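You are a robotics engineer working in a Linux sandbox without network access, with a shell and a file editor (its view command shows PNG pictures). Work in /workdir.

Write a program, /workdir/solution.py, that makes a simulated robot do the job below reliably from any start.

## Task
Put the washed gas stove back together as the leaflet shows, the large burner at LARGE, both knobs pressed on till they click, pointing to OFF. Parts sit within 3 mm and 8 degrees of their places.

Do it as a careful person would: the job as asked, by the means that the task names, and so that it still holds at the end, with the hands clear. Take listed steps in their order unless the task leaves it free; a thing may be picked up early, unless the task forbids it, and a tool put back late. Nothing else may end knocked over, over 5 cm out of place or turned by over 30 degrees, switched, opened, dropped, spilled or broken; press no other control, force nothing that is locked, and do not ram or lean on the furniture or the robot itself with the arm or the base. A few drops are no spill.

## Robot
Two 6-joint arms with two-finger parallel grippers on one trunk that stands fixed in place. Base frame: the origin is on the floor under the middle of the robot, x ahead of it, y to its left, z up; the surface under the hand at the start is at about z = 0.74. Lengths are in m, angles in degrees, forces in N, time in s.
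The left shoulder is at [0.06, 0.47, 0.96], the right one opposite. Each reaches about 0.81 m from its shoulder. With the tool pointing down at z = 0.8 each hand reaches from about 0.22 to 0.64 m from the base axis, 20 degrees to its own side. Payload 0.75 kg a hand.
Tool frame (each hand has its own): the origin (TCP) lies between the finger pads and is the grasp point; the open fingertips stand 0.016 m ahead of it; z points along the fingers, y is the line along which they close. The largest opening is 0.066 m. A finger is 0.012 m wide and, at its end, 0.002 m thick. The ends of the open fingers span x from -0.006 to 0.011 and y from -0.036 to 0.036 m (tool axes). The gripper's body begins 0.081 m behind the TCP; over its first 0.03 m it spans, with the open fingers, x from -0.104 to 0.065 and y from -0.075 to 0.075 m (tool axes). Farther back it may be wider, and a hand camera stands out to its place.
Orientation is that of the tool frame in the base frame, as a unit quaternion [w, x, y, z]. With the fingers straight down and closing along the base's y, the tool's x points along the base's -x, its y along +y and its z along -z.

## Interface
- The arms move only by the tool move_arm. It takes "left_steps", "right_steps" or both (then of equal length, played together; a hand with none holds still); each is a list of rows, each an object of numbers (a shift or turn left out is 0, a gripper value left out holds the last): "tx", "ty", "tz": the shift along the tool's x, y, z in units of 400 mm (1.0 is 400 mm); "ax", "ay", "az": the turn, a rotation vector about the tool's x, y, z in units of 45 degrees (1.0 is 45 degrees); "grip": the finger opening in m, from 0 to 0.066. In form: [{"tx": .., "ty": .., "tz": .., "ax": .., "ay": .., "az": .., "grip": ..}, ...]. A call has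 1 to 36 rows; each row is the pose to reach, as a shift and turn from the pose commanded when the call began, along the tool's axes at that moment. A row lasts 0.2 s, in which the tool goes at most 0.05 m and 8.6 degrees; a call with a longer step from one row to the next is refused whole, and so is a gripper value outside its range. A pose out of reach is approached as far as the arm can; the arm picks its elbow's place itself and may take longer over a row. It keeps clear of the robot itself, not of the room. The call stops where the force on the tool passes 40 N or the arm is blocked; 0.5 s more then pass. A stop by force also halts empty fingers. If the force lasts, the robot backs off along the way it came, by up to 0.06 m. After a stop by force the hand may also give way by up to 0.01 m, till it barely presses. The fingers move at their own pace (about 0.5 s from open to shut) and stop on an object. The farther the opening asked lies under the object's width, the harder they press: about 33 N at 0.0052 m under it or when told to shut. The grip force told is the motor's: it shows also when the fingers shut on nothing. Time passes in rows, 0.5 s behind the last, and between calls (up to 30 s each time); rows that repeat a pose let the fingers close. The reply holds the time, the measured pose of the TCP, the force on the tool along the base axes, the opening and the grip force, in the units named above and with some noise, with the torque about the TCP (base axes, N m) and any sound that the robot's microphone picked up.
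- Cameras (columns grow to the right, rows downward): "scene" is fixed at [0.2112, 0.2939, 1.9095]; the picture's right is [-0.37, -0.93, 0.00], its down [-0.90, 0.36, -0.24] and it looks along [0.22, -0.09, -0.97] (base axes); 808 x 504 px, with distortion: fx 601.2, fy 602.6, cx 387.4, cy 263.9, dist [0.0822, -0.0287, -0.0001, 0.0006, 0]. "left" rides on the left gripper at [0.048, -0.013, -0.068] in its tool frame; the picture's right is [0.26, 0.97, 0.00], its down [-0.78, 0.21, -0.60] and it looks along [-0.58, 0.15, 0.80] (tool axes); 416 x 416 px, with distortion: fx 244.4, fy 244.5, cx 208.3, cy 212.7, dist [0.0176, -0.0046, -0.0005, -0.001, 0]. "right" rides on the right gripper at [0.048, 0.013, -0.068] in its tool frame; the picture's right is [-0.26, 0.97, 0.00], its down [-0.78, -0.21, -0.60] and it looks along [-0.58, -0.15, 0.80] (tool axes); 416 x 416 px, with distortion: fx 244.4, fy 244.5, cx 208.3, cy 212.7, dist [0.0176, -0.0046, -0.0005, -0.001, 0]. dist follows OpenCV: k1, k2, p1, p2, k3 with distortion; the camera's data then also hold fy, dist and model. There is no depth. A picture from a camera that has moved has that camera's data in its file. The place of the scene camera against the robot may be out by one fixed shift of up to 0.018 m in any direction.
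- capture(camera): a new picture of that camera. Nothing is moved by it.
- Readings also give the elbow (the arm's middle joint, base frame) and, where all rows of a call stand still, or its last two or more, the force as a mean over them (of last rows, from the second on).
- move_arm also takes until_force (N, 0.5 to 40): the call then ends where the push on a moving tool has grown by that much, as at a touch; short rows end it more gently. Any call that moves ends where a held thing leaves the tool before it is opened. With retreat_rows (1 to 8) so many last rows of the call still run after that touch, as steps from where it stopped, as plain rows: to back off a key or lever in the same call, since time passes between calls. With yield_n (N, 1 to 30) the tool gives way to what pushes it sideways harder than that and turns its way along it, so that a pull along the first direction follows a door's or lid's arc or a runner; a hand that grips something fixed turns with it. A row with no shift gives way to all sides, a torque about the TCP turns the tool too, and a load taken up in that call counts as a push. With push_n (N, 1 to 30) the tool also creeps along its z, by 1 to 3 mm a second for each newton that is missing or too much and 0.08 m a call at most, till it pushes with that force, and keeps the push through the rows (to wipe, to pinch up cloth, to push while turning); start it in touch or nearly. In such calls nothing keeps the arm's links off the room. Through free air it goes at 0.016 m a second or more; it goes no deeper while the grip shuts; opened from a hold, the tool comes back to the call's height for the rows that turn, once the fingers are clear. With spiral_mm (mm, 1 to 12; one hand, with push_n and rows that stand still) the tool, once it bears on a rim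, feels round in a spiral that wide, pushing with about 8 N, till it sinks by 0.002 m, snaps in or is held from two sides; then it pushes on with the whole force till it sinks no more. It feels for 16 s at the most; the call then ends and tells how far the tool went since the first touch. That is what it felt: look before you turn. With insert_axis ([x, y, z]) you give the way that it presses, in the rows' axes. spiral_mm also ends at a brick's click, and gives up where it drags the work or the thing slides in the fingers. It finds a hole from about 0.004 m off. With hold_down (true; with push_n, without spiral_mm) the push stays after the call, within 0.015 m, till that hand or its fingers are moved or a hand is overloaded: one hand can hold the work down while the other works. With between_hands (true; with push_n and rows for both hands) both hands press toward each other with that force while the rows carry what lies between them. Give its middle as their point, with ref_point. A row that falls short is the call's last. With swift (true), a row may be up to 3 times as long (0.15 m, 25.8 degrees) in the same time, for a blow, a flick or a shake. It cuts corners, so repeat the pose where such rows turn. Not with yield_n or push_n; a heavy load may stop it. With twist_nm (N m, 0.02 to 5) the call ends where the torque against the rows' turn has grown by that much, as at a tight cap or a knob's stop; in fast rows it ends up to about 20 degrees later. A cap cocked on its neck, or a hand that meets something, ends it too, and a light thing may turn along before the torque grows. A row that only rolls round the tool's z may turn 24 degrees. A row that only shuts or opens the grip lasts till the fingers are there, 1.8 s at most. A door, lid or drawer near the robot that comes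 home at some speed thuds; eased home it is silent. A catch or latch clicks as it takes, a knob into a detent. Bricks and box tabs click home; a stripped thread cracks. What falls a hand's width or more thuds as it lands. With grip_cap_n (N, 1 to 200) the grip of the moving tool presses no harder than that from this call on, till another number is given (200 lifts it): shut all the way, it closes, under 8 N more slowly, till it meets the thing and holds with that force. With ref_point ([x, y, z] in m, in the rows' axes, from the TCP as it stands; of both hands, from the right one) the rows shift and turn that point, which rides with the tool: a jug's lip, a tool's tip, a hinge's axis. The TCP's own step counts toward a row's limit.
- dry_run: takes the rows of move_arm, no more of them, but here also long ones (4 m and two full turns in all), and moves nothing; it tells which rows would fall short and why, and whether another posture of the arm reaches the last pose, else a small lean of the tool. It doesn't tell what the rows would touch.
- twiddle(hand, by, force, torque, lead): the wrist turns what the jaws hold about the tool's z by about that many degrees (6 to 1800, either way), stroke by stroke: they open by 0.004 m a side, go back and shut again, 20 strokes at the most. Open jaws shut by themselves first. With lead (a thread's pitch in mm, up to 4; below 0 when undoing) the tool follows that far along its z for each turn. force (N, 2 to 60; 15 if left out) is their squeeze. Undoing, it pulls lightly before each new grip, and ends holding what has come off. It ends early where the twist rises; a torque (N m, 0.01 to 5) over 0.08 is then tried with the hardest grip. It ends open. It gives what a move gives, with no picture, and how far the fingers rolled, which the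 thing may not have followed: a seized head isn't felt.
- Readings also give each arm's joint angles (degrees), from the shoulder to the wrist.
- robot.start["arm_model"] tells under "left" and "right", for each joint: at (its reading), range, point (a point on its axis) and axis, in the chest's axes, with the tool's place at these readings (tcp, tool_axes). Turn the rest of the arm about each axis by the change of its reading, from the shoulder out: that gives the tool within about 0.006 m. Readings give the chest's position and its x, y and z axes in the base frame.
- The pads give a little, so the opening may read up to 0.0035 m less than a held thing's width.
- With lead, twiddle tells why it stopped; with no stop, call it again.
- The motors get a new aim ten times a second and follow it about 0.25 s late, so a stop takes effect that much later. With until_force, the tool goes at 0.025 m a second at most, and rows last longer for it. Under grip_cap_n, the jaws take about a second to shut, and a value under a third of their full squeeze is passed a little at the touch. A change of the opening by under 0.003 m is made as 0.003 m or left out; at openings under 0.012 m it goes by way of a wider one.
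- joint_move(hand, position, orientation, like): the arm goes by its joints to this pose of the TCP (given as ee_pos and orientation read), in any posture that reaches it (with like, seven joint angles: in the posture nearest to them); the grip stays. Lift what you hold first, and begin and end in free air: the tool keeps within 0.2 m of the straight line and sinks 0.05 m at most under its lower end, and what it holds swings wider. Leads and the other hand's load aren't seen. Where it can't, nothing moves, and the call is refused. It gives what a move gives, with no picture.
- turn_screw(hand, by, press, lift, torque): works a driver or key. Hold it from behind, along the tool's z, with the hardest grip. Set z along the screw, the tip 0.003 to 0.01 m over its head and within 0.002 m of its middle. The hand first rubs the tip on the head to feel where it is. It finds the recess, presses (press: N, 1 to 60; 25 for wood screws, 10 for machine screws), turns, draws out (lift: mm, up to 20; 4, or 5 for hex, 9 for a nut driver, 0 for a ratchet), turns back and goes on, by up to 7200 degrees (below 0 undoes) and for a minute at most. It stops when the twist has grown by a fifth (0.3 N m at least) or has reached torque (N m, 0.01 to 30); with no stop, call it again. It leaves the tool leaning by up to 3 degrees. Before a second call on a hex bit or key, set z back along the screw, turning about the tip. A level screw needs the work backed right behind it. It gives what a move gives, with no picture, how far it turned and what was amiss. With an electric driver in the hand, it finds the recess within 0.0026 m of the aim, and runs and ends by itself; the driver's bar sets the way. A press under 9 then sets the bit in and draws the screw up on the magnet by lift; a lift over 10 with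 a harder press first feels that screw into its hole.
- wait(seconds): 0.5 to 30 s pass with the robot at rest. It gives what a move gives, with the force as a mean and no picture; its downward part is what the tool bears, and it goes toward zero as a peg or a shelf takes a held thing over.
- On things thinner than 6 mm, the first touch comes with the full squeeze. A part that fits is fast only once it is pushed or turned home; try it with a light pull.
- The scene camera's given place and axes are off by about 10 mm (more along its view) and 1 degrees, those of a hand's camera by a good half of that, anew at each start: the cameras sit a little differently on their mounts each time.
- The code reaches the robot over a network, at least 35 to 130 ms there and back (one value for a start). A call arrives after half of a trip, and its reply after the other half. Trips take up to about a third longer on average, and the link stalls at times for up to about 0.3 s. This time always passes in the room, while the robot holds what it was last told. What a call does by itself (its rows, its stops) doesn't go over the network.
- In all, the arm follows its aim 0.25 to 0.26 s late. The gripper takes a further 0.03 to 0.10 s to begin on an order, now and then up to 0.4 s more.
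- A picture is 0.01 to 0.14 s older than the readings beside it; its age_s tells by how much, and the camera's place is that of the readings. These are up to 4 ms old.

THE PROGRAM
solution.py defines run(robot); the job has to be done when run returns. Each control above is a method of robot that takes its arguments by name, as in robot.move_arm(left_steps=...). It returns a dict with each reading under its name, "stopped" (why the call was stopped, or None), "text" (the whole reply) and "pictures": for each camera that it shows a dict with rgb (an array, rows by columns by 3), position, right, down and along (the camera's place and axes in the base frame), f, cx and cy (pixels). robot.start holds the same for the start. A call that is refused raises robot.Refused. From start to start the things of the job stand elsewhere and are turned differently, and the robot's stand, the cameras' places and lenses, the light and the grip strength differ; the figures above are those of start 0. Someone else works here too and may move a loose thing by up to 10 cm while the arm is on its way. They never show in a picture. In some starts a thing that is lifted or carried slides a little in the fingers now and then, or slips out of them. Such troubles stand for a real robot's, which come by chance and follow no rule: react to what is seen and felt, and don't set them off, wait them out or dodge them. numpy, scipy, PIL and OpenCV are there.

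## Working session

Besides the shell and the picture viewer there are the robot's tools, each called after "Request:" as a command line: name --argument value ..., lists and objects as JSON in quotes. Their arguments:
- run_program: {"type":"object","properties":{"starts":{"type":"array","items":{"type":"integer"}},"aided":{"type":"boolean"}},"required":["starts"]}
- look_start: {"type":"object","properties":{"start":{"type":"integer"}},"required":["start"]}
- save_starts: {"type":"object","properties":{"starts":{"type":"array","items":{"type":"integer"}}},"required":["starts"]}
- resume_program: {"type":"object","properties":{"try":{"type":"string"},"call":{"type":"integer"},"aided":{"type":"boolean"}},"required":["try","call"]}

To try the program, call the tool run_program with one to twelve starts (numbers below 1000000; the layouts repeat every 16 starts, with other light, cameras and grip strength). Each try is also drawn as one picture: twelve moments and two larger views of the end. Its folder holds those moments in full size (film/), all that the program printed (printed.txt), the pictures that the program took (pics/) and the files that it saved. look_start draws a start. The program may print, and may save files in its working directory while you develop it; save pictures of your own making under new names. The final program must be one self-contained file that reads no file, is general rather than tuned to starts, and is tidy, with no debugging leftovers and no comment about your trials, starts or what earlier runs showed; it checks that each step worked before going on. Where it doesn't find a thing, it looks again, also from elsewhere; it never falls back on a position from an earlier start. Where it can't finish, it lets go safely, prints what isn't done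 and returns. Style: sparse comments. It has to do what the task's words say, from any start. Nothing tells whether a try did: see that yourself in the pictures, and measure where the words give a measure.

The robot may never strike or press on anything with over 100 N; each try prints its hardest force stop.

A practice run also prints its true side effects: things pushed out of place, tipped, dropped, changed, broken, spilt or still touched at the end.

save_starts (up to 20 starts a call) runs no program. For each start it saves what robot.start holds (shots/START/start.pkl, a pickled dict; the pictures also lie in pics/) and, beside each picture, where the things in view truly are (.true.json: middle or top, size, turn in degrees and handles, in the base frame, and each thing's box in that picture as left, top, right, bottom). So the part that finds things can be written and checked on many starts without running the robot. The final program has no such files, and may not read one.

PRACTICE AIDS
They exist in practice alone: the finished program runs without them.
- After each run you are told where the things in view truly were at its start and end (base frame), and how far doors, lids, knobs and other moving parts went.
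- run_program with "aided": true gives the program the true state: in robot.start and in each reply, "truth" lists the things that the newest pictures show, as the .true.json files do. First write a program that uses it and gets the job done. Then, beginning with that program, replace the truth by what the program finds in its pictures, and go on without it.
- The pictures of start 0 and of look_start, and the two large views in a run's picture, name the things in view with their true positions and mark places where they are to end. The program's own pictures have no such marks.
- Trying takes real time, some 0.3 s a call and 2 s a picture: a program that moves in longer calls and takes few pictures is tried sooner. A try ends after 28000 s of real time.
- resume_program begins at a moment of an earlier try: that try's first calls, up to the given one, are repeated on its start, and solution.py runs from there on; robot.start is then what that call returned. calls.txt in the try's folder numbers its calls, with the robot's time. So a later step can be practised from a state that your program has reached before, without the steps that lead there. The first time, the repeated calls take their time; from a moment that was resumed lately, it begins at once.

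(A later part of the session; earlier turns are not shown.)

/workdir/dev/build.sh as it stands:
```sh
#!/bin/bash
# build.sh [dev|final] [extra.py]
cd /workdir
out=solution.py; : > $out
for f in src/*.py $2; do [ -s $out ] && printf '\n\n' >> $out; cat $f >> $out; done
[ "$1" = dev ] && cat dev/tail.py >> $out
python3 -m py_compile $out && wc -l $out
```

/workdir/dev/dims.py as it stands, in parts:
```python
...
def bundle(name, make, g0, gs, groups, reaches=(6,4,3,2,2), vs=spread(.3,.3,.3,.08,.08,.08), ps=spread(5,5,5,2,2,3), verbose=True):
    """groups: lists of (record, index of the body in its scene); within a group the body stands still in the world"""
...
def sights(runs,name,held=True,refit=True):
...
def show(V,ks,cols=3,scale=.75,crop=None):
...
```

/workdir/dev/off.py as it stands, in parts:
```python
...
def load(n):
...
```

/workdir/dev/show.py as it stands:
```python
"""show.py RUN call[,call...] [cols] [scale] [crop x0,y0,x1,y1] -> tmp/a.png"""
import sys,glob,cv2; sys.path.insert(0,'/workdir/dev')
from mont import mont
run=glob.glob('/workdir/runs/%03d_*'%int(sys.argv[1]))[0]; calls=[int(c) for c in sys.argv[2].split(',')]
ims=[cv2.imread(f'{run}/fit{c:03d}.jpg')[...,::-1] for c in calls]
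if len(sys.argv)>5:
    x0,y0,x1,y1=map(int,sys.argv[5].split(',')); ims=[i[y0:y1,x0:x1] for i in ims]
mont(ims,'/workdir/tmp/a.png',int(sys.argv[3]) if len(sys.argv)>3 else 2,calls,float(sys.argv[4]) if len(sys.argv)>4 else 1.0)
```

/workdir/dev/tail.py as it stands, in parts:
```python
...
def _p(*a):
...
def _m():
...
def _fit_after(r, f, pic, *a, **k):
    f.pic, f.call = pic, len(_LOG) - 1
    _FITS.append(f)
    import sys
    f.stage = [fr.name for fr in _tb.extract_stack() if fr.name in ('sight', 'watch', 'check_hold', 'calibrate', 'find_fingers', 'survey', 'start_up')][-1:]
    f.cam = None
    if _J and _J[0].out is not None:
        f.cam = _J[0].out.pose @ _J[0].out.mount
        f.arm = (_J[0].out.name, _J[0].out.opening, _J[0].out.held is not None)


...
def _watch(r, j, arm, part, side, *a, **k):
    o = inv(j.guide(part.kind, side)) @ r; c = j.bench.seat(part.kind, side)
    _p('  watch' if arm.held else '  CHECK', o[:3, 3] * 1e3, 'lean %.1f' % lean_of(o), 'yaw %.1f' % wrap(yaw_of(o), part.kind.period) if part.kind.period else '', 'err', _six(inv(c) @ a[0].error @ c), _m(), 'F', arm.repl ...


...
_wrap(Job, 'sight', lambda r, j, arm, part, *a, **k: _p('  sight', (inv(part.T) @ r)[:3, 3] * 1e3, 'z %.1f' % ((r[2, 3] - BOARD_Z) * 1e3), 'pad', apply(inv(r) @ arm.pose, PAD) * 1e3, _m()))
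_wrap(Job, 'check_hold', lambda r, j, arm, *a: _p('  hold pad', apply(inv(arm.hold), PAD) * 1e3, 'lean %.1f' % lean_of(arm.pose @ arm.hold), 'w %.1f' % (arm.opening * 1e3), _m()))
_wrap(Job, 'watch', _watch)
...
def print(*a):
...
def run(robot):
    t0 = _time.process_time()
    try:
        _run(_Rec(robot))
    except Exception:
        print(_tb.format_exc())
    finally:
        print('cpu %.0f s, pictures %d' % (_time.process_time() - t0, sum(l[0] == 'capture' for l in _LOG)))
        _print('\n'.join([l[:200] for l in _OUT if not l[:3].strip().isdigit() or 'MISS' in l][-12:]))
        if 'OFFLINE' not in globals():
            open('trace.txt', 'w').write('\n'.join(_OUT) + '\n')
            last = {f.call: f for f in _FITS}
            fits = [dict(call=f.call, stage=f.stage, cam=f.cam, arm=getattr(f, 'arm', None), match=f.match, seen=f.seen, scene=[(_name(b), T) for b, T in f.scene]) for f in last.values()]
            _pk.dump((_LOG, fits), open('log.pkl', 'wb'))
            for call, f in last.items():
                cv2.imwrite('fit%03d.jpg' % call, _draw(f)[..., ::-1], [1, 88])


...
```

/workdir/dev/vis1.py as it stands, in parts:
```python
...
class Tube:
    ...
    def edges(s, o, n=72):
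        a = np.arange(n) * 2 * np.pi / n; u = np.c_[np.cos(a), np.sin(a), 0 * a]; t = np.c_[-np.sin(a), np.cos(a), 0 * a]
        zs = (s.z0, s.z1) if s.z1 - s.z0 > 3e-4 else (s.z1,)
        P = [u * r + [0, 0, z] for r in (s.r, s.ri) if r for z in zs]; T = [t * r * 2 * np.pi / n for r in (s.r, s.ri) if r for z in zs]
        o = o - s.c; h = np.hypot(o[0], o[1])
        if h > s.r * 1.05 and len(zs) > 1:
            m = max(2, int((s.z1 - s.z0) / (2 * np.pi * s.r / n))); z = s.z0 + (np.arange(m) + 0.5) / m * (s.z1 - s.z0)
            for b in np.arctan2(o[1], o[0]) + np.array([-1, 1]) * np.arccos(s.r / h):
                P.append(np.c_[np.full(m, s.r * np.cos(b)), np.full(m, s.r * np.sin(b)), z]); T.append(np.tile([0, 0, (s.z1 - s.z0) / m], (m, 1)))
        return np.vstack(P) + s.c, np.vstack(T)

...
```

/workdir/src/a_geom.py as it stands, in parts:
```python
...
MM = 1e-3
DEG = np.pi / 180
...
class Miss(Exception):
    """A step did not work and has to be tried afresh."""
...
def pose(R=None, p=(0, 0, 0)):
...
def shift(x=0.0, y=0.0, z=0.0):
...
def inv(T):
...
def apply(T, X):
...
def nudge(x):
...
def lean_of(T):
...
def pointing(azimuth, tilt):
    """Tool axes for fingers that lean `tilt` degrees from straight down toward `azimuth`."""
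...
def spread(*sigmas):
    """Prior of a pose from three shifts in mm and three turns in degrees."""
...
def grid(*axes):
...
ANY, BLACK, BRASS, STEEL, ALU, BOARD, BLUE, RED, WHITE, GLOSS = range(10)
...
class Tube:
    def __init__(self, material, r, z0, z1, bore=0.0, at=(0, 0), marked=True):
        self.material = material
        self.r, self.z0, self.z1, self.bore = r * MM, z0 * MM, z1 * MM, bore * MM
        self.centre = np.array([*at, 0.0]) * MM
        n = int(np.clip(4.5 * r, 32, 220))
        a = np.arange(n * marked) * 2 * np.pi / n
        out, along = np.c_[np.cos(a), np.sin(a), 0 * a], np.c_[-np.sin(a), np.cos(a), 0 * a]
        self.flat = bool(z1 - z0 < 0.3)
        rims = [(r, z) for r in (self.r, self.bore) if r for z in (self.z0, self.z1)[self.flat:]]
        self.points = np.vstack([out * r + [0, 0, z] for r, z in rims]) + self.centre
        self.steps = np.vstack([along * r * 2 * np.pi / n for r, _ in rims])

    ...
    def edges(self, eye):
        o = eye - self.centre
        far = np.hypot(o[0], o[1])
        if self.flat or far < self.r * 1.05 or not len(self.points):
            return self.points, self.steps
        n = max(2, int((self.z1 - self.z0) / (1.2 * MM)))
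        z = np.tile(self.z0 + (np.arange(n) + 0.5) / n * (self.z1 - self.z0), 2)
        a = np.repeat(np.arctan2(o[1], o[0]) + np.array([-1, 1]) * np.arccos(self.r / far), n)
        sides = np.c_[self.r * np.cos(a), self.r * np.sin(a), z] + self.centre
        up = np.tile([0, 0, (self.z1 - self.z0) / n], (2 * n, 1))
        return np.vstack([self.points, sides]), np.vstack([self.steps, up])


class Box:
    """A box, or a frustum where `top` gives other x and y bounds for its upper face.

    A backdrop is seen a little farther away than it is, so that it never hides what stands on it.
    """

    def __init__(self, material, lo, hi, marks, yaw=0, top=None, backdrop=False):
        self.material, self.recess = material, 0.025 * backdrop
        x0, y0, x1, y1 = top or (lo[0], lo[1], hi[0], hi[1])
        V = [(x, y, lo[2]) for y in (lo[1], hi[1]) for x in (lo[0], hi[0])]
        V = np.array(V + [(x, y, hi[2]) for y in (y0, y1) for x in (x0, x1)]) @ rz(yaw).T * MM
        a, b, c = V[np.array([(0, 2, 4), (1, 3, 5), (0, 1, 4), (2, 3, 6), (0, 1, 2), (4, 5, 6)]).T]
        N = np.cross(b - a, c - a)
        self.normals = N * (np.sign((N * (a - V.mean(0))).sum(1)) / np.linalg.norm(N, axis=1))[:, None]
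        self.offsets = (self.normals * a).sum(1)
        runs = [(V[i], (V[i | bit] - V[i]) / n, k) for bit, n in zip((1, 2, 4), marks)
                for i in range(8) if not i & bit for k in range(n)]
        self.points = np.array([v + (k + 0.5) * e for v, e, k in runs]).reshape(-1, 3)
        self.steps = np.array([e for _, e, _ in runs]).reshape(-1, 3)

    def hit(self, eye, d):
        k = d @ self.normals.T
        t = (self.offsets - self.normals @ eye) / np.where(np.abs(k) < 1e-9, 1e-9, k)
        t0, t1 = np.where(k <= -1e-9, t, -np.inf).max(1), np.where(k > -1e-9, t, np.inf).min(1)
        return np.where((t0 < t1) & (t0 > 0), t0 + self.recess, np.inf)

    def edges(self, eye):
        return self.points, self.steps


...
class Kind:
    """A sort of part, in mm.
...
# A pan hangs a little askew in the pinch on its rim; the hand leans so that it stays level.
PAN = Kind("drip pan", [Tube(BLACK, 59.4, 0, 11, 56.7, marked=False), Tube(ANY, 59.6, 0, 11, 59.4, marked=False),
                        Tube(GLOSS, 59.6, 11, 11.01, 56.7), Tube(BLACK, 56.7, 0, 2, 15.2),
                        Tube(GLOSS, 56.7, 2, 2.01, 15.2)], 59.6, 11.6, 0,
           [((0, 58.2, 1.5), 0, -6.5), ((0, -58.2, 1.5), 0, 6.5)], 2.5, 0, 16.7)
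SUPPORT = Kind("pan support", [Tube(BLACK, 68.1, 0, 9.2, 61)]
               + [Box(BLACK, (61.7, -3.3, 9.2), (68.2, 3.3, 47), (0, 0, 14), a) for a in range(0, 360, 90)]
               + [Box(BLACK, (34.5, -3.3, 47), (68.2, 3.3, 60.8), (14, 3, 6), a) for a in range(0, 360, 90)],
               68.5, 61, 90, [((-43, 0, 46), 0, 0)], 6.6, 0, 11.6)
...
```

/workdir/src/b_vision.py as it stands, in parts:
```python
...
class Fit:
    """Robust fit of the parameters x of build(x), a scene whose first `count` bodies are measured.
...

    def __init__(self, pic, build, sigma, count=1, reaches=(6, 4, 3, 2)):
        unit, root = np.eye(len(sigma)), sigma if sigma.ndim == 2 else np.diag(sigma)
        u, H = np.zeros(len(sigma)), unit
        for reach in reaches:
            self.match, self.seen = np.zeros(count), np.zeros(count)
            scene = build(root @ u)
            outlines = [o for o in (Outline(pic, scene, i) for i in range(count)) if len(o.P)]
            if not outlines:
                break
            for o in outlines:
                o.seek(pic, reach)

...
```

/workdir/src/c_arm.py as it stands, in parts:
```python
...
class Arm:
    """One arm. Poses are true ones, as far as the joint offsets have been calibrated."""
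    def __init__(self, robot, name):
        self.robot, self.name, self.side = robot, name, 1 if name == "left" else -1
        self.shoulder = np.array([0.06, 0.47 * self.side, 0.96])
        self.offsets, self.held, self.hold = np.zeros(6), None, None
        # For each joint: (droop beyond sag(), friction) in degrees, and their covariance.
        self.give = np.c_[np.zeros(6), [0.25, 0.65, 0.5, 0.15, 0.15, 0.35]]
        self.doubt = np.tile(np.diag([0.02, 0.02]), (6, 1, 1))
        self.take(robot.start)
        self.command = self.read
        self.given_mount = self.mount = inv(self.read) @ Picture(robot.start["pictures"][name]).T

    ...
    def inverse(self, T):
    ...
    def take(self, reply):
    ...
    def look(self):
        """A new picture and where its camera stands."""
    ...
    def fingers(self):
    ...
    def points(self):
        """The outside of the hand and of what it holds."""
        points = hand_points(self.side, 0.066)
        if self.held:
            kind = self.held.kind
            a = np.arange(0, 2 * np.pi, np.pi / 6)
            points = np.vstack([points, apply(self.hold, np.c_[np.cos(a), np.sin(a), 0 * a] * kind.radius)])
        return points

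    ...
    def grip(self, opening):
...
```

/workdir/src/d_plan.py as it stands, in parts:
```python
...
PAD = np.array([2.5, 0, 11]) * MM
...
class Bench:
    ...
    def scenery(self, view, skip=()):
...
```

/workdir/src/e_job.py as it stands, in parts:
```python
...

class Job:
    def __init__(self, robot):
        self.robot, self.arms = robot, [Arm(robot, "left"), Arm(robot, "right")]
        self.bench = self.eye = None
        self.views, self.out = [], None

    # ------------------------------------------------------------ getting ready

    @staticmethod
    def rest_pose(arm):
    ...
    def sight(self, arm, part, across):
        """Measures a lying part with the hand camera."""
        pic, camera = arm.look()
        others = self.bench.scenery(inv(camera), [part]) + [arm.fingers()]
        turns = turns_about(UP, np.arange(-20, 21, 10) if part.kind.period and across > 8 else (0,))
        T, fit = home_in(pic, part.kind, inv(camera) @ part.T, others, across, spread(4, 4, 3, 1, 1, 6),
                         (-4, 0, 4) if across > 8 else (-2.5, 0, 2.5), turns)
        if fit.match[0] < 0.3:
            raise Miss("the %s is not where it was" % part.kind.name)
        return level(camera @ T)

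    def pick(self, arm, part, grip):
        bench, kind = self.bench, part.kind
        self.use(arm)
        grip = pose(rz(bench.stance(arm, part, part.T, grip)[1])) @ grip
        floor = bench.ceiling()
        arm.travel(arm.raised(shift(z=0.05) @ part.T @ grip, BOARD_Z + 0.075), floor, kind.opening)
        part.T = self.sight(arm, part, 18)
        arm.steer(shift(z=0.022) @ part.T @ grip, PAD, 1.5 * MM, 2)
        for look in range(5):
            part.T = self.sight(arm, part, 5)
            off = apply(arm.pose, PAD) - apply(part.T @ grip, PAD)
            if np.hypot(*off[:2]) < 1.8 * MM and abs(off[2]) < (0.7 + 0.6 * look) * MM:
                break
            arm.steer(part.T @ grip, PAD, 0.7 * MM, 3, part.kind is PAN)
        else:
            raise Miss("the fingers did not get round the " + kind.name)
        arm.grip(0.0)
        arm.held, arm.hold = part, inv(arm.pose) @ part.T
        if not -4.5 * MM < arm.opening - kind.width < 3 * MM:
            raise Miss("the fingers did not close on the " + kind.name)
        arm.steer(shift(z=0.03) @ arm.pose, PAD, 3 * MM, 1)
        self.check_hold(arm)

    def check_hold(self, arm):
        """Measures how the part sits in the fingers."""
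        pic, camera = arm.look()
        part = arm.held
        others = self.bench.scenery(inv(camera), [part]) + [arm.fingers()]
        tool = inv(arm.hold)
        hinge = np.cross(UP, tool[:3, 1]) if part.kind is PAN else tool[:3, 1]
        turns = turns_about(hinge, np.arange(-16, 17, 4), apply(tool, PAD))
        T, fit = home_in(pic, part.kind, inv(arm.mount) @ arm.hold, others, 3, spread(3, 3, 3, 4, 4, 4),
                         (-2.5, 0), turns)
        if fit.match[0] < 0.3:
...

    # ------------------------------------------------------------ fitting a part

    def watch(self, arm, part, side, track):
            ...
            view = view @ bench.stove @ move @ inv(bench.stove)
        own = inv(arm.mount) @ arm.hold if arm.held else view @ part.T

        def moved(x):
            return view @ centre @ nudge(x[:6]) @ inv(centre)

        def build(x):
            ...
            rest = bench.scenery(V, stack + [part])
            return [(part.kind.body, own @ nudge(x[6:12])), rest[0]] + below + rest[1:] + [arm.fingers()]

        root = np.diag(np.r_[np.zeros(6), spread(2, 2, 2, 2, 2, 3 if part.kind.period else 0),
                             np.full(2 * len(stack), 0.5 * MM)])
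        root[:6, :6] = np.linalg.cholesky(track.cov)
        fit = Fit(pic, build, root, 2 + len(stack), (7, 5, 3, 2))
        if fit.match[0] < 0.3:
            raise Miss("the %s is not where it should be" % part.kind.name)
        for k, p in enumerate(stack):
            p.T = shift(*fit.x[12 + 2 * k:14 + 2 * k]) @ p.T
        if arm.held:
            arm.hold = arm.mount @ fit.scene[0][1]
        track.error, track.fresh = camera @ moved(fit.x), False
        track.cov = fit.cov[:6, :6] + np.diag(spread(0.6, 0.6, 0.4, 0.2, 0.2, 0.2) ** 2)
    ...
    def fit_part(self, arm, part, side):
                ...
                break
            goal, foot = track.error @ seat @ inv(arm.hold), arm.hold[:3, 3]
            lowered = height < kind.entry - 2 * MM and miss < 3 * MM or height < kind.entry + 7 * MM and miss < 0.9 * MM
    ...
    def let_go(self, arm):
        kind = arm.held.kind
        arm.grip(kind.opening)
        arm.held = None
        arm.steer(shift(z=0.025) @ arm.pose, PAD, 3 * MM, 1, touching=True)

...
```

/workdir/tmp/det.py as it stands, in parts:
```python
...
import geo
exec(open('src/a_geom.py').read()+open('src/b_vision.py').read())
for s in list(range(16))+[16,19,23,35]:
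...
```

View /workdir/tmp/a.png

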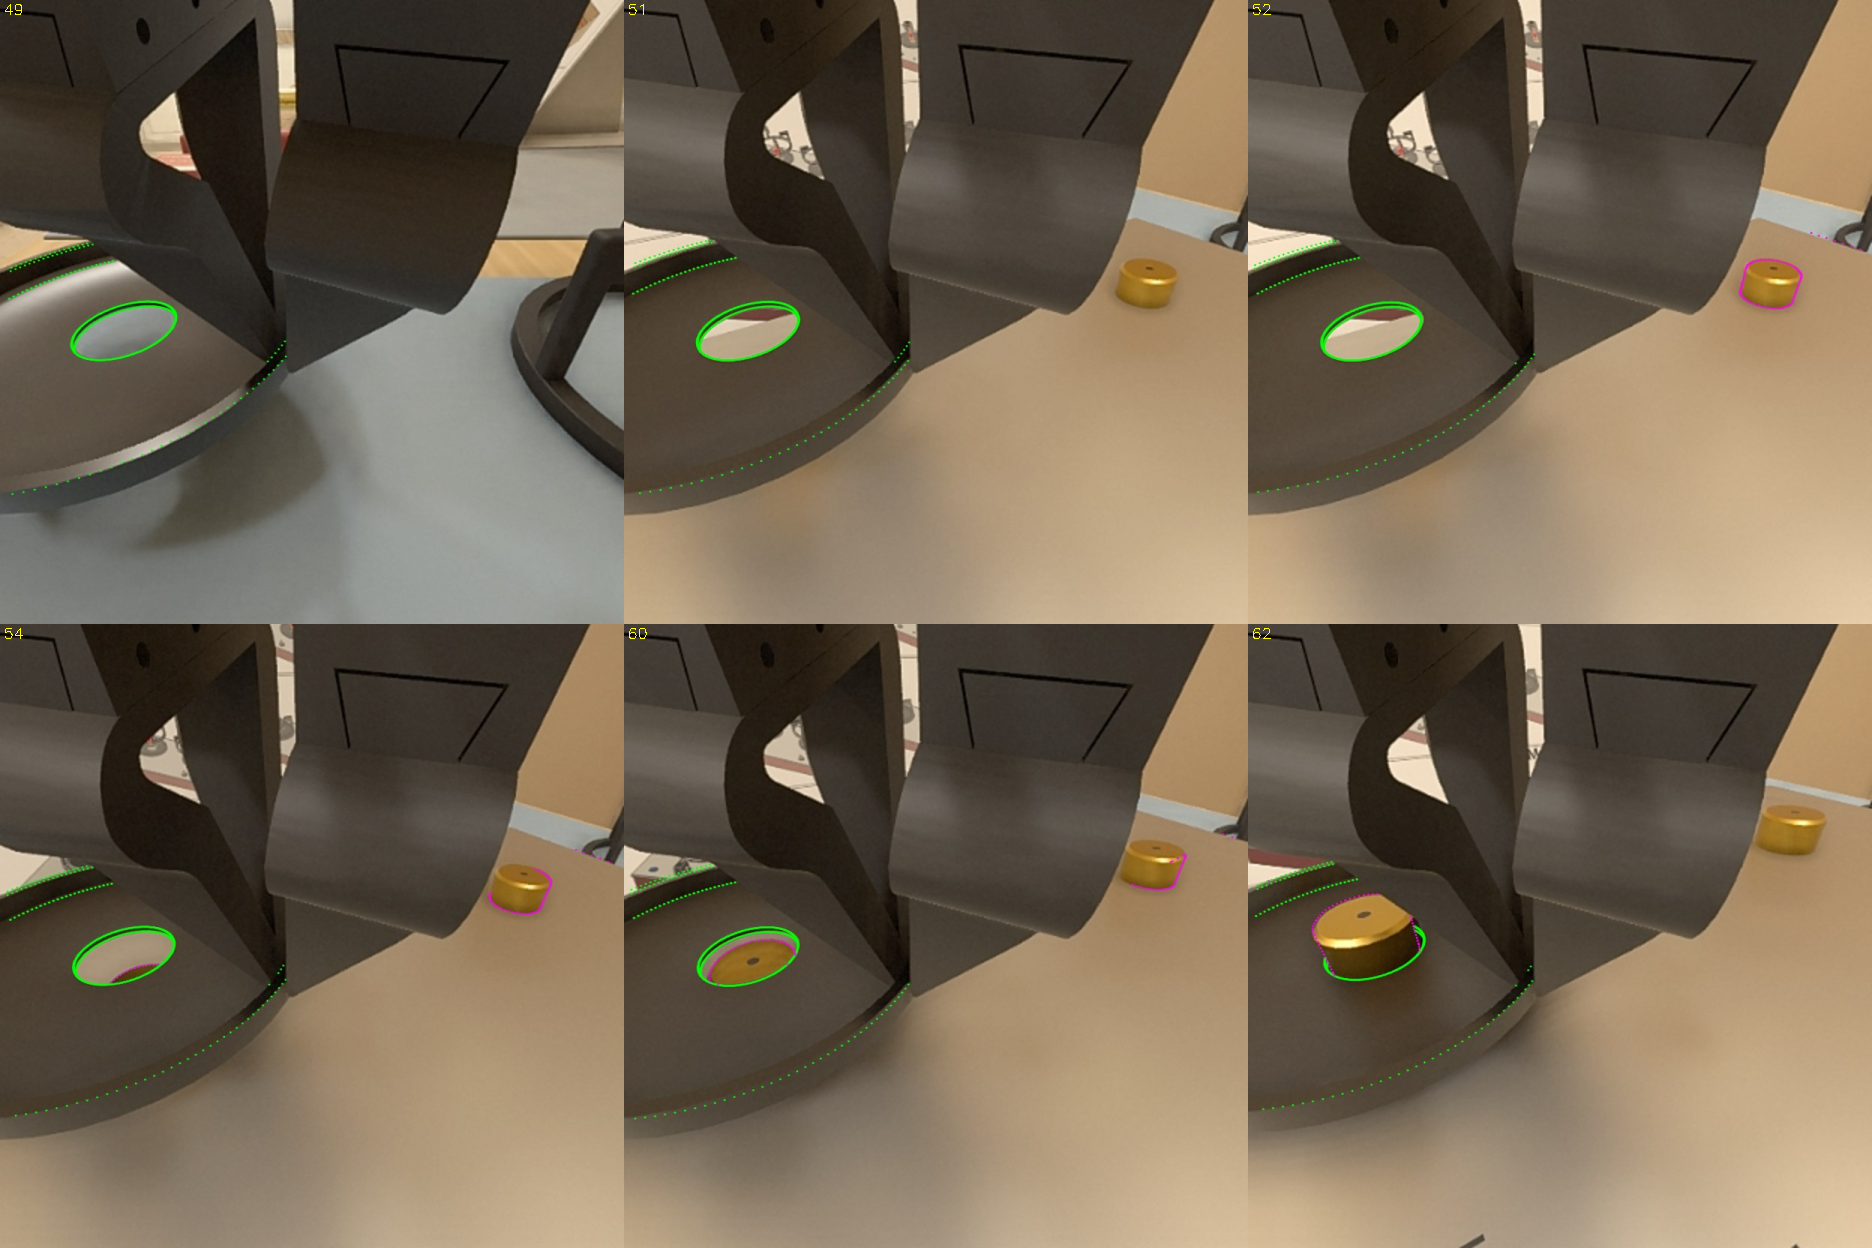

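```bash
cd /workdir; python3 - <<'E'
s=open('src/a_geom.py').read()
s=s.replace('''    def __init__(self, material, r, z0, z1, bore=0.0, at=(0, 0), marked=True):
''','''    def __init__(self, material, r, z0, z1, bore=0.0, at=(0, 0)):
''')
s=s.replace("a = np.arange(n * marked) * 2 * np.pi / n","a = np.arange(n) * 2 * np.pi / n")
s=s.replace("if self.flat or far < self.r * 1.05 or not len(self.points):","if self.flat or far < self.r * 1.05:")
s=s.replace('''class Box:
''','''class GlossyWall(Tube):
    """A wall that mirrors the ground at grazing angles, so that its foot shows only from the side."""

    def edges(self, eye):
        foot = slice(len(self.points) // 4)
        P, steps = self.points[foot], self.steps[foot]
        facing = ((eye - P)[:, :2] * P[:, :2]).sum(1) > 0.3 * self.r * np.linalg.norm(eye - P, axis=1)
        return P[facing], steps[facing]


class Box:
''')
i=s.index('PAN = Kind('); j=s.index('SUPPORT = Kind(')
s=s[:i]+'''PAN = Kind("drip pan", [GlossyWall(BLACK, 59.6, 0.5, 11, 56.7), Tube(GLOSS, 59.6, 11, 11.01, 56.7),
                        Tube(BLACK, 56.7, 0, 2, 15.2), Tube(GLOSS, 56.7, 2, 2.01, 15.2)], 59.6, 11.6, 0,
           [((0, 58.2, 1.5), 0, -6.5), ((0, -58.2, 1.5), 0, 6.5)], 2.5, 0, 16.7)
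'''+s[j:]
open('src/a_geom.py','w').write(s)
E
cat > tmp/t2.py <<'E'
exec(open('dev/dims.py').read())
def pan(g):
    r,h,ri,f,rh,z0=g
    return [GlossyWall(BLACK,r,z0,h,ri),Tube(GLOSS,r,h,h+.01,ri),Tube(BLACK,ri,0,f,rh),Tube(GLOSS,ri,f,f+.01,rh)]
g=[59.6,11.3,56.7,2,15.2,1]
for it in range(2):
  PAN.body[:]=pan(g)
  G=sights((11,13),'drip pan',True)
  g,V=bundle('drip pan',pan,g,[.3,.5,.5,.5,.5,1],G,(5,4,3,2,2,2))
  print(np.array([v['match'][0] for v in V]))
show(V,[-1,-2,-5],3,.7)
E
time python3 tmp/t2.py
```

```text
drip pan views 22 match 0.65 
   [59.68 10.8  56.7   1.83 15.24  3.27] 
   [0.15 0.05 0.14 0.04 0.04 0.09]
[0.61 0.68 0.69 0.5  0.72 0.71 0.71 0.68 0.61 0.63 0.62 0.71 0.72 0.71 0.63 0.66 0.66 0.54 0.61 0.64 0.65 0.53]
drip pan views 22 match 0.65 
   [59.7  10.8  56.71  1.83 15.25  3.29] 
   [0.15 0.05 0.14 0.04 0.04 0.09]
[0.61 0.68 0.69 0.5  0.72 0.71 0.71 0.68 0.61 0.62 0.62 0.71 0.72 0.71 0.63 0.66 0.66 0.54 0.61 0.64 0.65 0.53]
real	0m43.850s
user	0m43.697s
sys	0m0.452s
```

```bash
cd /workdir; cat > tmp/t2.py <<'E'
exec(open('dev/dims.py').read())
def pan(g):
    r,h,ri,f,rh,z0,ff=g
    return [GlossyWall(BLACK,r,z0,h,ri),Tube(GLOSS,r,h,h+.01,ri),Tube(BLACK,ri,0,f,rh),Tube(GLOSS,ri,f,f+.01,rh),Tube(GLOSS,ri,ff,ff+.01,ri-1)]
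for g in ([59.6,12,56.7,2,15.2,4,4],[59.6,11,56.7,1.8,15.2,3.3,2.6]):
  PAN.body[:]=pan(g)
  G=sights((11,13),'drip pan',True)
  g,V=bundle('drip pan',pan,g,[.3,.5,.5,.5,.5,1,1],G,(5,4,3,2,2,2))
  print(np.array([v['match'][0] for v in V]))
E
time python3 tmp/t2.py
```

```text
drip pan views 22 match 0.65 
   [59.74 10.78 56.66  1.73 15.27  3.27  3.21] 
   [0.15 0.05 0.14 0.04 0.04 0.09 0.06]
[0.66 0.71 0.68 0.55 0.64 0.65 0.65 0.7  0.64 0.58 0.63 0.71 0.71 0.71 0.7  0.58 0.73 0.61 0.67 0.68 0.6  0.53]
drip pan views 22 match 0.66 
   [59.69 10.74 56.68  1.77 15.26  3.22  2.53] 
   [0.15 0.05 0.14 0.04 0.04 0.09 0.08]
[0.73 0.78 0.76 0.6  0.8  0.81 0.81 0.77 0.6  0.55 0.55 0.64 0.63 0.63 0.72 0.61 0.66 0.61 0.69 0.59 0.56 0.48]
real	0m49.567s
user	0m49.505s
sys	0m0.424s
```

```bash
cd /workdir; python3 - <<'E'
s=open('src/a_geom.py').read()
i=s.index('PAN = Kind('); j=s.index('SUPPORT = Kind(')
s=s[:i]+'''PAN = Kind("drip pan", [GlossyWall(BLACK, 59.7, 3.2, 10.8, 56.7), Tube(GLOSS, 59.7, 10.8, 10.81, 56.7),
                        Tube(BLACK, 56.7, 0, 1.8, 15.25), Tube(GLOSS, 56.7, 1.8, 1.81, 15.25)], 59.7, 11.6, 0,
           [((0, 58.2, 1.5), 0, -6.5), ((0, -58.2, 1.5), 0, 6.5)], 2.5, 0, 16.7)
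'''+s[j:]
open('src/a_geom.py','w').write(s)

s=open('src/b_vision.py').read()
s=s.replace('''    def __init__(self, pic, build, sigma, count=1, reaches=(6, 4, 3, 2)):
        unit, root = np.eye(len(sigma)), sigma if sigma.ndim == 2 else np.diag(sigma)
        u, H = np.zeros(len(sigma)), unit
''','''    def __init__(self, pic, build, sigma, count=1, reaches=(6, 4, 3, 2), start=None):
        unit, root = np.eye(len(sigma)), sigma if sigma.ndim == 2 else np.diag(sigma)
        u, H = np.zeros(len(sigma)) if start is None else np.linalg.pinv(root) @ start, unit
''')
open('src/b_vision.py','w').write(s)

s=open('src/c_arm.py').read()
s=s.replace("self.offsets, self.held, self.hold = np.zeros(6), None, None","self.offsets, self.hold = np.zeros(6), None")
s=s.replace('''        if self.held:
            kind = self.held.kind
            a = np.arange(0, 2 * np.pi, np.pi / 6)
            points = np.vstack([points, apply(self.hold, np.c_[np.cos(a), np.sin(a), 0 * a] * kind.radius)])
''','''        if self.hold:
            a = np.arange(0, 2 * np.pi, np.pi / 6)
            rim = np.c_[np.cos(a), np.sin(a), 0 * a] * self.hold.part.kind.radius
            points = np.vstack([points, apply(self.hold.T, rim)])
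''')
open('src/c_arm.py','w').write(s)

s=open('src/e_job.py').read()
s=s.replace('''class Job:
''','''class Hold:
    """How a part sits in the fingers: x moves it about the pads, as far as they let it."""

    def __init__(self, part, grip, seen):
        self.part, self.x, self.match = part, np.zeros(6), 0.8
        self.nominal = shift(*(seen - inv(grip))[:3, 3] * [part.kind is not PAN, 0, 1]) @ inv(grip)
        self.pads = pose(pointing(0, 180 - lean_of(grip)).T, PAD)
        self.sigma = spread(*{PAN: (1, 0.4, 1.5, 3, 3, 2), SUPPORT: (2, 0.4, 2, 1.5, 4, 1)}.get(
            part.kind, (2, 0.4, 2, 1.5, 4, 1 if part.kind.period else 0)))

    def at(self, x):
        return self.pads @ nudge(x) @ inv(self.pads) @ self.nominal

    @property
    def T(self):
        return self.at(self.x)


class Job:
''',1)
s=s.replace('''        arm.held, arm.hold = part, inv(arm.pose) @ part.T
''','''        arm.hold = Hold(part, grip, inv(arm.pose) @ part.T)
''')
i=s.index('    def check_hold'); j=s.index('    # ------------------------------------------------------------ fitting a part')
s=s[:i]+'''    def check_hold(self, arm, pic=None, camera=None):
        """Measures how the part sits in the fingers, and searches more widely if it seems to have slid."""
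        if pic is None:
            pic, camera = arm.look()
        hold, kind = arm.hold, arm.hold.part.kind
        others = self.bench.scenery(inv(camera), [hold.part]) + [arm.fingers()]

        def fit_from(start, reaches):
            return Fit(pic, lambda x: [(kind.body, inv(arm.mount) @ hold.at(x))] + others, hold.sigma, 1, reaches, start)

        best = fit_from(hold.x, (6, 4, 3, 2))
        if best.match[0] < hold.match - 0.1:
            for drop, swing in grid((0, -3, -6), (-14, -7, 0, 7, 14)):
                start = hold.x + spread(0, 0, drop, *((swing, 0) if kind is PAN else (0, swing)), 0)
                fit = fit_from(start, (9, 6, 4, 3, 2))
                best = max(best, fit, key=lambda f: f.match[0] - 0.04 * (f is fit))
        if best.match[0] < 0.2:
            raise Miss("the %s is not in the fingers" % kind.name)
        hold.x, hold.match = best.x, best.match[0]

'''+s[j:]
s=s.replace('''        own = inv(arm.mount) @ arm.hold if arm.held else view @ part.T

''','''        hold = arm.hold

''')
s=s.replace('''            return [(part.kind.body, own @ nudge(x[6:12])), rest[0]] + below + rest[1:] + [arm.fingers()]

        root = np.diag(np.r_[np.zeros(6), spread(2, 2, 2, 2, 2, 3 if part.kind.period else 0),
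                             np.full(2 * len(stack), 0.5 * MM)])
        root[:6, :6] = np.linalg.cholesky(track.cov)
        fit = Fit(pic, build, root, 2 + len(stack), (7, 5, 3, 2))
        if fit.match[0] < 0.3:
''','''            own = inv(arm.mount) @ hold.at(x[6:12]) if hold else V @ part.T @ nudge(x[6:12])
            return [(part.kind.body, own), rest[0]] + below + rest[1:] + [arm.fingers()]

        sigma = hold.sigma if hold else spread(2, 2, 2, 2, 2, 3 if part.kind.period else 0)
        root = np.diag(np.r_[np.zeros(6), sigma, np.full(2 * len(stack), 0.5 * MM)])
        root[:6, :6] = np.linalg.cholesky(track.cov)
        start = np.r_[np.zeros(6), hold.x if hold else np.zeros(6), np.zeros(2 * len(stack))]
        fit = Fit(pic, build, root, 2 + len(stack), (7, 5, 3, 2), start)
        if fit.match[0] < 0.15:
''')
s=s.replace('''        if arm.held:
            arm.hold = arm.mount @ fit.scene[0][1]
''','''        if hold:
            hold.x = fit.x[6:12]
''')
s=s.replace("inv(arm.hold)","inv(arm.hold.T)").replace("arm.hold[:3, 3]","arm.hold.T[:3, 3]")
s=s.replace('''        kind = arm.held.kind
        arm.grip(kind.opening)
        arm.held = None
''','''        arm.grip(arm.hold.part.kind.opening)
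        arm.hold = None
''')
s=s.replace("if arm.held:","if arm.hold:")
s=s.replace("        if fit.match[0] < 0.3:\n            raise Miss(\"the %s is not where it was\"","        if fit.match[0] < 0.25:\n            raise Miss(\"the %s is not where it was\"")
open('src/e_job.py','w').write(s)
s=open('dev/tail.py').read()
s=s.replace("out.held is not None","out.hold is not None").replace("if arm.held else","if arm.hold else")
s=s.replace("""_p('  hold pad', apply(inv(arm.hold), PAD) * 1e3, 'lean %.1f' % lean_of(arm.pose @ arm.hold), 'w %.1f' % (arm.opening * 1e3), _m())""","""_p('  hold', arm.hold.x / spread(1, 1, 1, 1, 1, 1), 'lean %.1f' % lean_of(arm.pose @ arm.hold.T), 'w %.1f' % (arm.opening * 1e3), 'm %.2f' % arm.hold.match)""")
s=s.replace("'F', arm.reply[arm.name + '_contact_force'])","'F', arm.reply[arm.name + '_contact_force'], arm.hold.x / spread(1, 1, 1, 1, 1, 1) if arm.hold else '')")
s=s.replace("last = {f.call: f for f in _FITS}","last = {}\n            for f in _FITS:\n                g = last.get(f.call)\n                if g is None or g.stage != f.stage or f.stage not in (['sight'], ['check_hold']) or f.match[0] > g.match[0]: last[f.call] = f")
open('dev/tail.py','w').write(s)
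E
grep -n "held" src/*.py; dev/build.sh dev
```

```text
src/d_plan.py:87:        """The best of some holds if the part is to be held at T as well."""
1328 solution.py
```

Request:
run_program --starts '[8]' --aided true

```text
start 8: the program ran to its end; ended at 260 s after 134 calls; force stops 0; side effects: none; picture: runs/014_start8/film.png
truly, at the start (base frame, m): table-top gas stove middle [0.565, 0.134, 0.782], turned -90.0 degrees; drip pan middle [0.389, 0.474, 0.752], turned -126.0 degrees; large burner base middle [0.39, 0.227, 0.761], turned 99.0 degrees; large flame ring middle [0.309, 0.211, 0.752], turned -91.0 degrees; large burner cap middle [0.326, 0.339, 0.754], turned -90.0 degrees; pan support middle [0.597, 0.493, 0.776], turned 139.0 degrees; drip pan middle [0.388, -0.213, 0.752], turned 126.0 degrees; small burner base middle [0.394, -0.001, 0.761], turned -30.0 degrees; small flame ring middle [0.386, 0.1, 0.752], turned 93.0 degrees; small burner cap middle [0.287, 0.118, 0.754], turned 134.0 degrees; pan support middle [0.619, -0.233, 0.776], turned 117.0 degrees; stove knob middle [0.297, 0.272, 0.758], turned -88.0 degrees; stove knob middle [0.312, -0.027, 0.758], turned -126.0 degrees
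truly, at the end (base frame, m): table-top gas stove middle [0.565, 0.134, 0.782], turned -90.0 degrees; drip pan middle [0.587, 0.234, 0.807], turned 111.0 degrees; large burner base middle [0.39, 0.227, 0.761], turned 99.0 degrees; large flame ring middle [0.309, 0.211, 0.752], turned -91.0 degrees; large burner cap middle [0.326, 0.339, 0.754], turned -90.0 degrees; pan support middle [0.597, 0.493, 0.776], turned 139.0 degrees; drip pan middle [0.588, 0.034, 0.807], turned -134.0 degrees; small burner base middle [0.394, -0.001, 0.761], turned -30.0 degrees; small flame ring middle [0.386, 0.1, 0.752], turned 93.0 degrees; small burner cap middle [0.287, 0.118, 0.754], turned 134.0 degrees; pan support middle [0.619, -0.233, 0.776], turned 117.0 degrees; stove knob middle [0.297, 0.272, 0.758], turned -88.0 degrees; stove knob middle [0.312, -0.027, 0.758], turned -126.0 degrees; blue work board middle [0.59, 0.134, 0.743], turned -90.0 degrees; tomato carton middle [0.34, 0.711, 0.759], turned -4.0 degrees; leaflet middle [0.814, 0.134, 0.879], turned -90.0 degrees
truly, parts that move: brown carton right bottom flap turns from 90 (shut) to 0 (open) degrees: -0 at the start, -0 to -0 on the way, -0 at the end
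134   MISS watch the drip pan is not where it should be m 0.04/545 0.58/103
the drip pan is not where it should be
cpu 45 s, pictures 43
```

```bash
cd /workdir; tail -n +16 runs/014_start8/trace.txt | cut -c1-190; ls runs/014_start8 | grep fit | tr '\n' ' ' | cut -c 200-
```

```text
 35 survey [('drip pan', 385, -208), ('drip pan', 387, 478), ('large burner base', 388, 229), ('small burner base', 393, 2), ('large flame ring', 308, 213), ('small flame ring', 384, 102), (
 35 PICK drip pan left tilt 19 t=47
 37   sight [0.5 0.5 2.5] z 2.3 pad [56.6 -7.4 82.6] m 0.53/643
 39   sight [0.4 0.2 0.2] z 2.5 pad [56.4 -8.7 30.5] m 0.61/474
 42   sight [-0.  -0.2  0.1] z 2.6 pad [57.9 -8.4  8.9] m 0.63/403
 45   sight [ 0.   0.2 -0.2] z 2.4 pad [57.5 -8.3  9.4] m 0.62/407
 48   hold [ 0.7 -0.5 -0.6  0.5 -1.1 -3.9] lean 0.8 w 2.0 m 0.59
 50   hold [ 0.7 -0.5 -0.8  0.5 -1.  -3.9] lean 0.4 w 2.0 m 0.54
 51   watch [-2.4 -1.1 49.4] lean 0.4  err [0.8 1.  0.6] [0.  0.1 0. ] m 0.54/337 0.83/59 F [-0.5, -0.5, -1.1] [ 0.7 -0.5 -0.8  0.5 -1.  -3.9]
 54   watch [-1.8 -0.4 32.3] lean 0.3  err [1.2 1.1 0.8] [ 0.   0.1 -0.1] m 0.48/338 0.89/73 F [-0.7, 0.7, -0.5] [ 0.7 -0.5 -0.6  0.4 -1.1 -3.9]
 57   watch [-0.7  0.  19.2] lean 0.2  err [1.4 0.9 0.8] [ 0.1  0.1 -0.1] m 0.51/337 0.92/78 F [-1.0, 0.2, -0.8] [ 0.9 -0.3 -1.5  0.8 -1.2 -3.9]
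 59   watch [ 0.5  0.1 -0.4] lean 0.6  err [1.1 1.4 1.6] [ 0.3 -0.  -0. ] m 0.16/254 0.61/83 F [-0.7, -0.1, 1.8] [ 0.8 -0.1 -0.3  0.7 -0.9 -3.6]
 62   CHECK [ 0.6 -0.9 -0.8] lean 1.6  err [1.5 1.3 1.8] [ 0.2 -0.1 -0.1] m 0.20/404 0.39/75 F [0.8, -0.1, -0.2] 
 62 PICK drip pan right tilt 40 t=92
 65   sight [-2.1 -5.5  1.9] z 1.4 pad [32.3 55.  85.1] m 0.53/487
 67   sight [-0.   0.9  0.5] z 1.9 pad [29.  49.3 31.8] m 0.54/545
 69   sight [-0.4  0.1  0.2] z 2.1 pad [29.2 49.9  9.5] m 0.64/400
 72   hold [-0.1  0.3 -0.1 -0.6 -0.8 -0.4] lean 0.5 w 3.0 m 0.67
 75   hold [-0.1  0.4  0.  -0.5 -0.6 -0.6] lean 0.4 w 3.0 m 0.69
 76   watch [-1.5  1.4 50.7] lean 0.4  err [ 1.3  0.4 -0.4] [ 0.  -0.  -0.4] m 0.68/369 0.63/113 F [1.0, 1.2, -0.5] [-0.1  0.4 -0.  -0.5 -0.6 -0.6]
 79   watch [ 0.2  0.7 28.2] lean 0.4  err [ 0.9  0.4 -0.3] [-0.  -0.1 -0.3] m 0.67/370 0.57/47 F [2.2, 1.0, -1.7] [-0.1  0.4 -0.1 -0.6 -0.7 -0.5]
 85   watch [ 2.1  0.8 17.5] lean 0.4  err [0.  0.3 0.8] [-0.3 -0.2 -0.2] m 0.60/372 0.83/61 F [-1.3, -1.0, -1.4] [-0.1  0.3 -0.3 -0.7 -1.  -0.5]
 91   watch [ 0.3  1.7 19.9] lean 0.8  err [0.  0.3 1. ] [-0.3 -0.2 -0.2] m 0.59/373 0.78/64 F [-2.0, -1.5, -0.4] [-0.   0.3 -0.3 -0.8 -0.7 -0.3]
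 96   watch [ 0.8  1.5 20.1] lean 0.9  err [-0.   0.4  1.1] [-0.3 -0.1 -0.2] m 0.59/372 0.77/67 F [-1.1, 0.0, -0.6] [-0.1  0.4 -0.2 -0.7 -0.7 -0.4]
102   watch [-0.   1.2 19.3] lean 1.6  err [-0.1  0.   1.1] [-0.3 -0.1 -0.2] m 0.60/372 0.77/70 F [-1.3, -1.5, -1.2] [-0.1  0.4 -0.3 -0.8 -0.7 -0.4]
108   watch [ 1.6  1.5 21.3] lean 1.3  err [0.1 0.  1.2] [-0.3 -0.1 -0.2] m 0.58/369 0.75/62 F [0.6, 1.0, -1.1] [-0.1  0.4 -0.1 -0.7 -0.4 -0.4]
114   watch [ 1.5  1.1 21.9] lean 0.3  err [-0.   0.1  1.2] [-0.3 -0.1 -0.2] m 0.60/370 0.78/60 F [1.5, 1.7, -1.3] [-0.1  0.4 -0.  -0.7 -0.5 -0.4]
120   watch [-0.   1.3 21.1] lean 0.4  err [-0.3  0.1  1.1] [-0.4 -0.1 -0.3] m 0.56/371 0.75/59 F [-3.4, -2.0, -0.5] [-0.   0.4 -0.  -0.7 -0.3 -0.3]
126   watch [ 0.6  2.  22.4] lean 0.4  err [-0.3  0.2  1.4] [-0.3 -0.  -0.3] m 0.60/371 0.77/60 F [-0.5, 0.3, -1.5] [-0.1  0.5  0.  -0.6 -0.5 -0.5]
134   MISS watch the drip pan is not where it should be m 0.04/545 0.58/103
the drip pan is not where it should be
cpu 45 s, pictures 43
it042.jpg fit045.jpg fit048.jpg fit050.jpg fit051.jpg fit054.jpg fit057.jpg fit059.jpg fit062.jpg fit065.jpg fit067.jpg fit069.jpg fit072.jpg fit075.jpg fit076.jpg fit079.jpg fit085.jpg fit091.jpg fit096.jpg fit102.jpg fit108.jpg fit114.jpg fit120.jpg fit126.jpg fit134.jpg 
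```

```bash
cd /workdir; python3 dev/show.py 14 59,62,134 3 0.75; cat > tmp/t4.py <<'E'
exec(open('dev/off.py').read())
L,F=load(14)
class Rb: start=L[0][2]
a=Arm(Rb,'right')
cmd=None
for i,(name,kw,r) in enumerate(L):
    if name=='joint_move' and kw['hand']=='right':
        w,*xyz=kw['orientation']; cmd=pose(Rotation.from_quat([*xyz,w]).as_matrix(),kw['position'])
    if name=='move_arm' and 'right_steps' in kw:
        Ts=[cmd@nudge(np.r_[np.array([s['tx'],s['ty'],s['tz']])*.4,np.array([s['ax'],s['ay'],s['az']])*45*DEG]) for s in kw['right_steps']]
        cmd=Ts[-1]; q0=a.inverse(a.read); a.take(r); q=a.inverse(a.read)
        if 76<i<116: print(i,len(Ts),'lead-relax',a.inverse(Ts[-2])-a.inverse(Ts[-1]),'moved',q-q0,'q-relax',q-a.inverse(cmd), (a.read[:3,3]*1e3).round(1))
print(q)
E
python3 tmp/t4.py
```

```text
77 7 lead-relax [ 0.    0.59  0.3  -0.   -0.03 -0.27] moved [ 0.01  1.56  1.08 -0.04 -2.68 -1.13] q-relax [-0.03  1.63  0.6  -0.07  0.17  0.01] [523.9  61.  852.5]
78 4 lead-relax [ 0.   -0.58 -0.29 -0.   -0.01 -0.  ] moved [-0.03 -0.03  0.29  0.63 -0.16 -0.43] q-relax [-0.03  1.65  0.92  0.47  0.01 -0.43] [522.9  61.2 851.4]
80 5 lead-relax [ 0.3   0.6   0.33 -0.   -0.03  0.  ] moved [ 0.21  0.48  0.56  0.05 -1.31  0.02] q-relax [ 0.07  1.24  1.04  0.27  0.07 -0.32] [521.8  62.7 844.2]
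81 4 lead-relax [-0.29  0.62 -0.3  -0.    0.02  0.  ] moved [-0.09  0.14 -0.36 -0.06  0.33  0.18] q-relax [ 0.07  1.34  0.7  -0.22  0.39  0.17] [522.7  62.2 844.4]
82 4 lead-relax [-0.3   0.63 -0.3   0.   -0.   -0.  ] moved [-0.1   0.13 -0.16 -0.09  0.02  0.3 ] q-relax [-0.03  1.44  0.58 -0.25  0.46  0.29] [523.9  61.5 843.8]
83 4 lead-relax [ 0.29  0.23  0.29 -0.   -0.01  0.  ] moved [ 0.07  0.02  0.42  0.17 -0.25  0.08] q-relax [0.02 1.43 1.06 0.01 0.25 0.07] [522.4  61.5 841.1]
84 4 lead-relax [-0.29 -0.04 -0.27  0.   -0.01 -0.  ] moved [-0.03 -0.06  0.14 -0.02 -0.7   0.01] q-relax [ 0.02  1.37  1.29 -0.17 -0.44  0.01] [524.   62.  842.3]
86 4 lead-relax [-0.   -0.63  0.3  -0.    0.02 -0.  ] moved [-0.01  0.03 -0.15 -0.01  0.88  0.06] q-relax [-0.04  1.5   1.43  0.16 -0.19 -0.23] [522.4  61.  841.2]
87 4 lead-relax [ 0.   -0.64 -0.26 -0.    0.05  0.  ] moved [ 0.01  0.01 -0.6  -0.1   0.58  0.02] q-relax [ 0.02  1.54  0.89 -0.25  0.32  0.01] [522.7  61.7 844.2]
88 4 lead-relax [ 0.   -0.64  0.26 -0.   -0.04 -0.  ] moved [ 0.05 -0.12  0.25  0.25 -0.43  0.04] q-relax [ 0.06  1.44  1.14  0.09 -0.09  0.03] [522.4  62.6 844.9]
89 4 lead-relax [-0.29  0.   -0.   -0.    0.    0.  ] moved [-0.14  0.14 -0.36  0.11  0.08  0.09] q-relax [-0.05  1.61  0.61 -0.04  0.22  0.08] [524.1  62.3 845.6]
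90 4 lead-relax [ 0.28 -0.64  0.25 -0.    0.02  0.  ] moved [ 0.01 -0.07  0.15  0.43  0.26 -0.31] q-relax [-0.03  1.51  1.    0.27  0.21 -0.32] [522.5  62.3 845. ]
92 4 lead-relax [ 0.   -0.64  0.24  0.   -0.02 -0.  ] moved [-0.01 -0.08  0.19 -0.06 -0.6   0.13] q-relax [-0.06  1.62  0.78  0.07  0.08 -0.21] [523.7  62.6 845.8]
93 4 lead-relax [ 0.   -0.65  0.25 -0.    0.02  0.  ] moved [ 0.05  0.01 -0.17 -0.14  0.11  0.26] q-relax [ 0.05  1.69  0.53 -0.3   0.18  0.25] [523.6  63.1 846.6]
94 4 lead-relax [-0.   -0.66  0.27  0.   -0.01  0.  ] moved [-0.03 -0.    0.2   0.27 -0.19 -0.23] q-relax [-0.02  1.7   0.73  0.11 -0.01 -0.23] [523.4  63.  845.7]
95 4 lead-relax [-0.29 -0.66  0.27 -0.    0.01  0.  ] moved [ 0.01 -0.04  0.01 -0.23  0.27  0.26] q-relax [ 0.05  1.72  0.66 -0.39  0.23  0.25] [523.   62.4 845.4]
97 4 lead-relax [ 0.   -0.67  0.28 -0.    0.   -0.  ] moved [-0.04  0.01 -0.06  0.38  0.16 -0.23] q-relax [-0.07  1.68  0.74  0.35  0.38 -0.45] [522.6  62.6 845.6]
98 4 lead-relax [-0.3  0.  -0.  -0.   0.   0. ] moved [-0.06  0.03 -0.2  -0.08  0.28  0.21] q-relax [-0.02  1.66  0.61 -0.24  0.45  0.2 ] [523.1  62.1 846.1]
99 4 lead-relax [ 0.3  -0.67  0.28  0.   -0.01  0.  ] moved [ 0.08 -0.04 -0.    0.16 -0.38  0.14] q-relax [ 0.04  1.71  0.49 -0.    0.32  0.13] [523.1  63.6 847.5]
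100 4 lead-relax [-0.29 -0.67  0.29 -0.   -0.02  0.  ] moved [-0.05 -0.06  0.57  0.27 -0.54 -0.05] q-relax [ 0.02  1.66  1.03  0.11 -0.19 -0.06] [523.   62.9 845.3]
101 4 lead-relax [-0.29 -0.3  -0.28  0.    0.   -0.  ] moved [-0.   -0.03 -0.1  -0.03  0.5   0.06] q-relax [ 0.07  1.64  0.98 -0.19  0.25  0.06] [522.2  62.4 845.3]
103 4 lead-relax [-0.3  -0.67  0.3   0.    0.   -0.27] moved [-0.01 -0.06  0.25 -0.04 -0.16 -0.91] q-relax [0.05 1.72 0.95 0.02 0.1  0.04] [522.1  61.9 844.5]
104 4 lead-relax [-0.31 -0.67 -0.3   0.   -0.01 -0.  ] moved [-0.15  0.1  -0.64 -0.2   0.56  0.1 ] q-relax [-0.07  1.84  0.35 -0.37  0.65  0.09] [524.   61.2 846.6]
105 4 lead-relax [ 0.3  -0.68  0.25  0.    0.04  0.  ] moved [ 0.16 -0.07  0.36  0.24 -0.57  0.02] q-relax [0.05 1.8  0.62 0.07 0.16 0.02] [522.7  62.8 846.2]
106 4 lead-relax [-0.29 -0.68  0.26  0.   -0.04 -0.  ] moved [-0.04 -0.12  0.19  0.03 -0.09  0.03] q-relax [ 0.06  1.7   0.79 -0.14  0.06  0.02] [522.9  62.3 846.5]
107 4 lead-relax [-0.3 -0.   0.  -0.   0.   0. ] moved [-0.08  0.   -0.02  0.3  -0.02  0.02] q-relax [-0.02  1.72  0.73  0.14  0.17  0.02] [523.3  62.2 846.8]
109 4 lead-relax [ 0.29 -0.68  0.26 -0.    0.03  0.  ] moved [ 0.07  0.11  0.06 -0.19  0.09  0.15] q-relax [ 0.01  1.9   0.56  0.    0.58 -0.08] [522.4  62.  844.7]
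110 4 lead-relax [-0.28 -0.68  0.26 -0.    0.01  0.  ] moved [-0.12  0.01 -0.13  0.16 -0.25 -0.04] q-relax [-0.08  1.97  0.38 -0.    0.38 -0.04] [524.2  62.  846.1]
111 4 lead-relax [ 0.29 -0.69  0.28 -0.02  0.01  0.  ] moved [ 0.35 -0.16  0.57 -1.21 -0.17  0.09] q-relax [ 0.08  1.85  0.87 -0.16  0.24  0.09] [521.7  61.9 843.6]
112 4 lead-relax [-0.28 -0.69 -0.27  0.   -0.01 -0.  ] moved [-0.04 -0.17 -0.09 -0.1  -0.26  0.13] q-relax [ 0.04  1.69  0.84 -0.25 -0.03  0.13] [523.3  62.3 846.8]
113 4 lead-relax [-0.    0.69 -0.28  0.    0.01 -0.  ] moved [-0.01  0.05 -0.16 -0.02  0.38  0.03] q-relax [ 0.01  1.7   0.74 -0.18  0.3   0.03] [522.9  62.  846.5]
115 4 lead-relax [ 0.28 -0.71  0.28 -0.   -0.01  0.  ] moved [ 0.05  0.01 -0.07  0.03 -0.13  0.22] q-relax [0.04 1.62 0.81 0.01 0.06 0.11] [522.9  62.8 847.2]
[ 46.4   56.71  43.29  13.97  41.04 -31.83]
```

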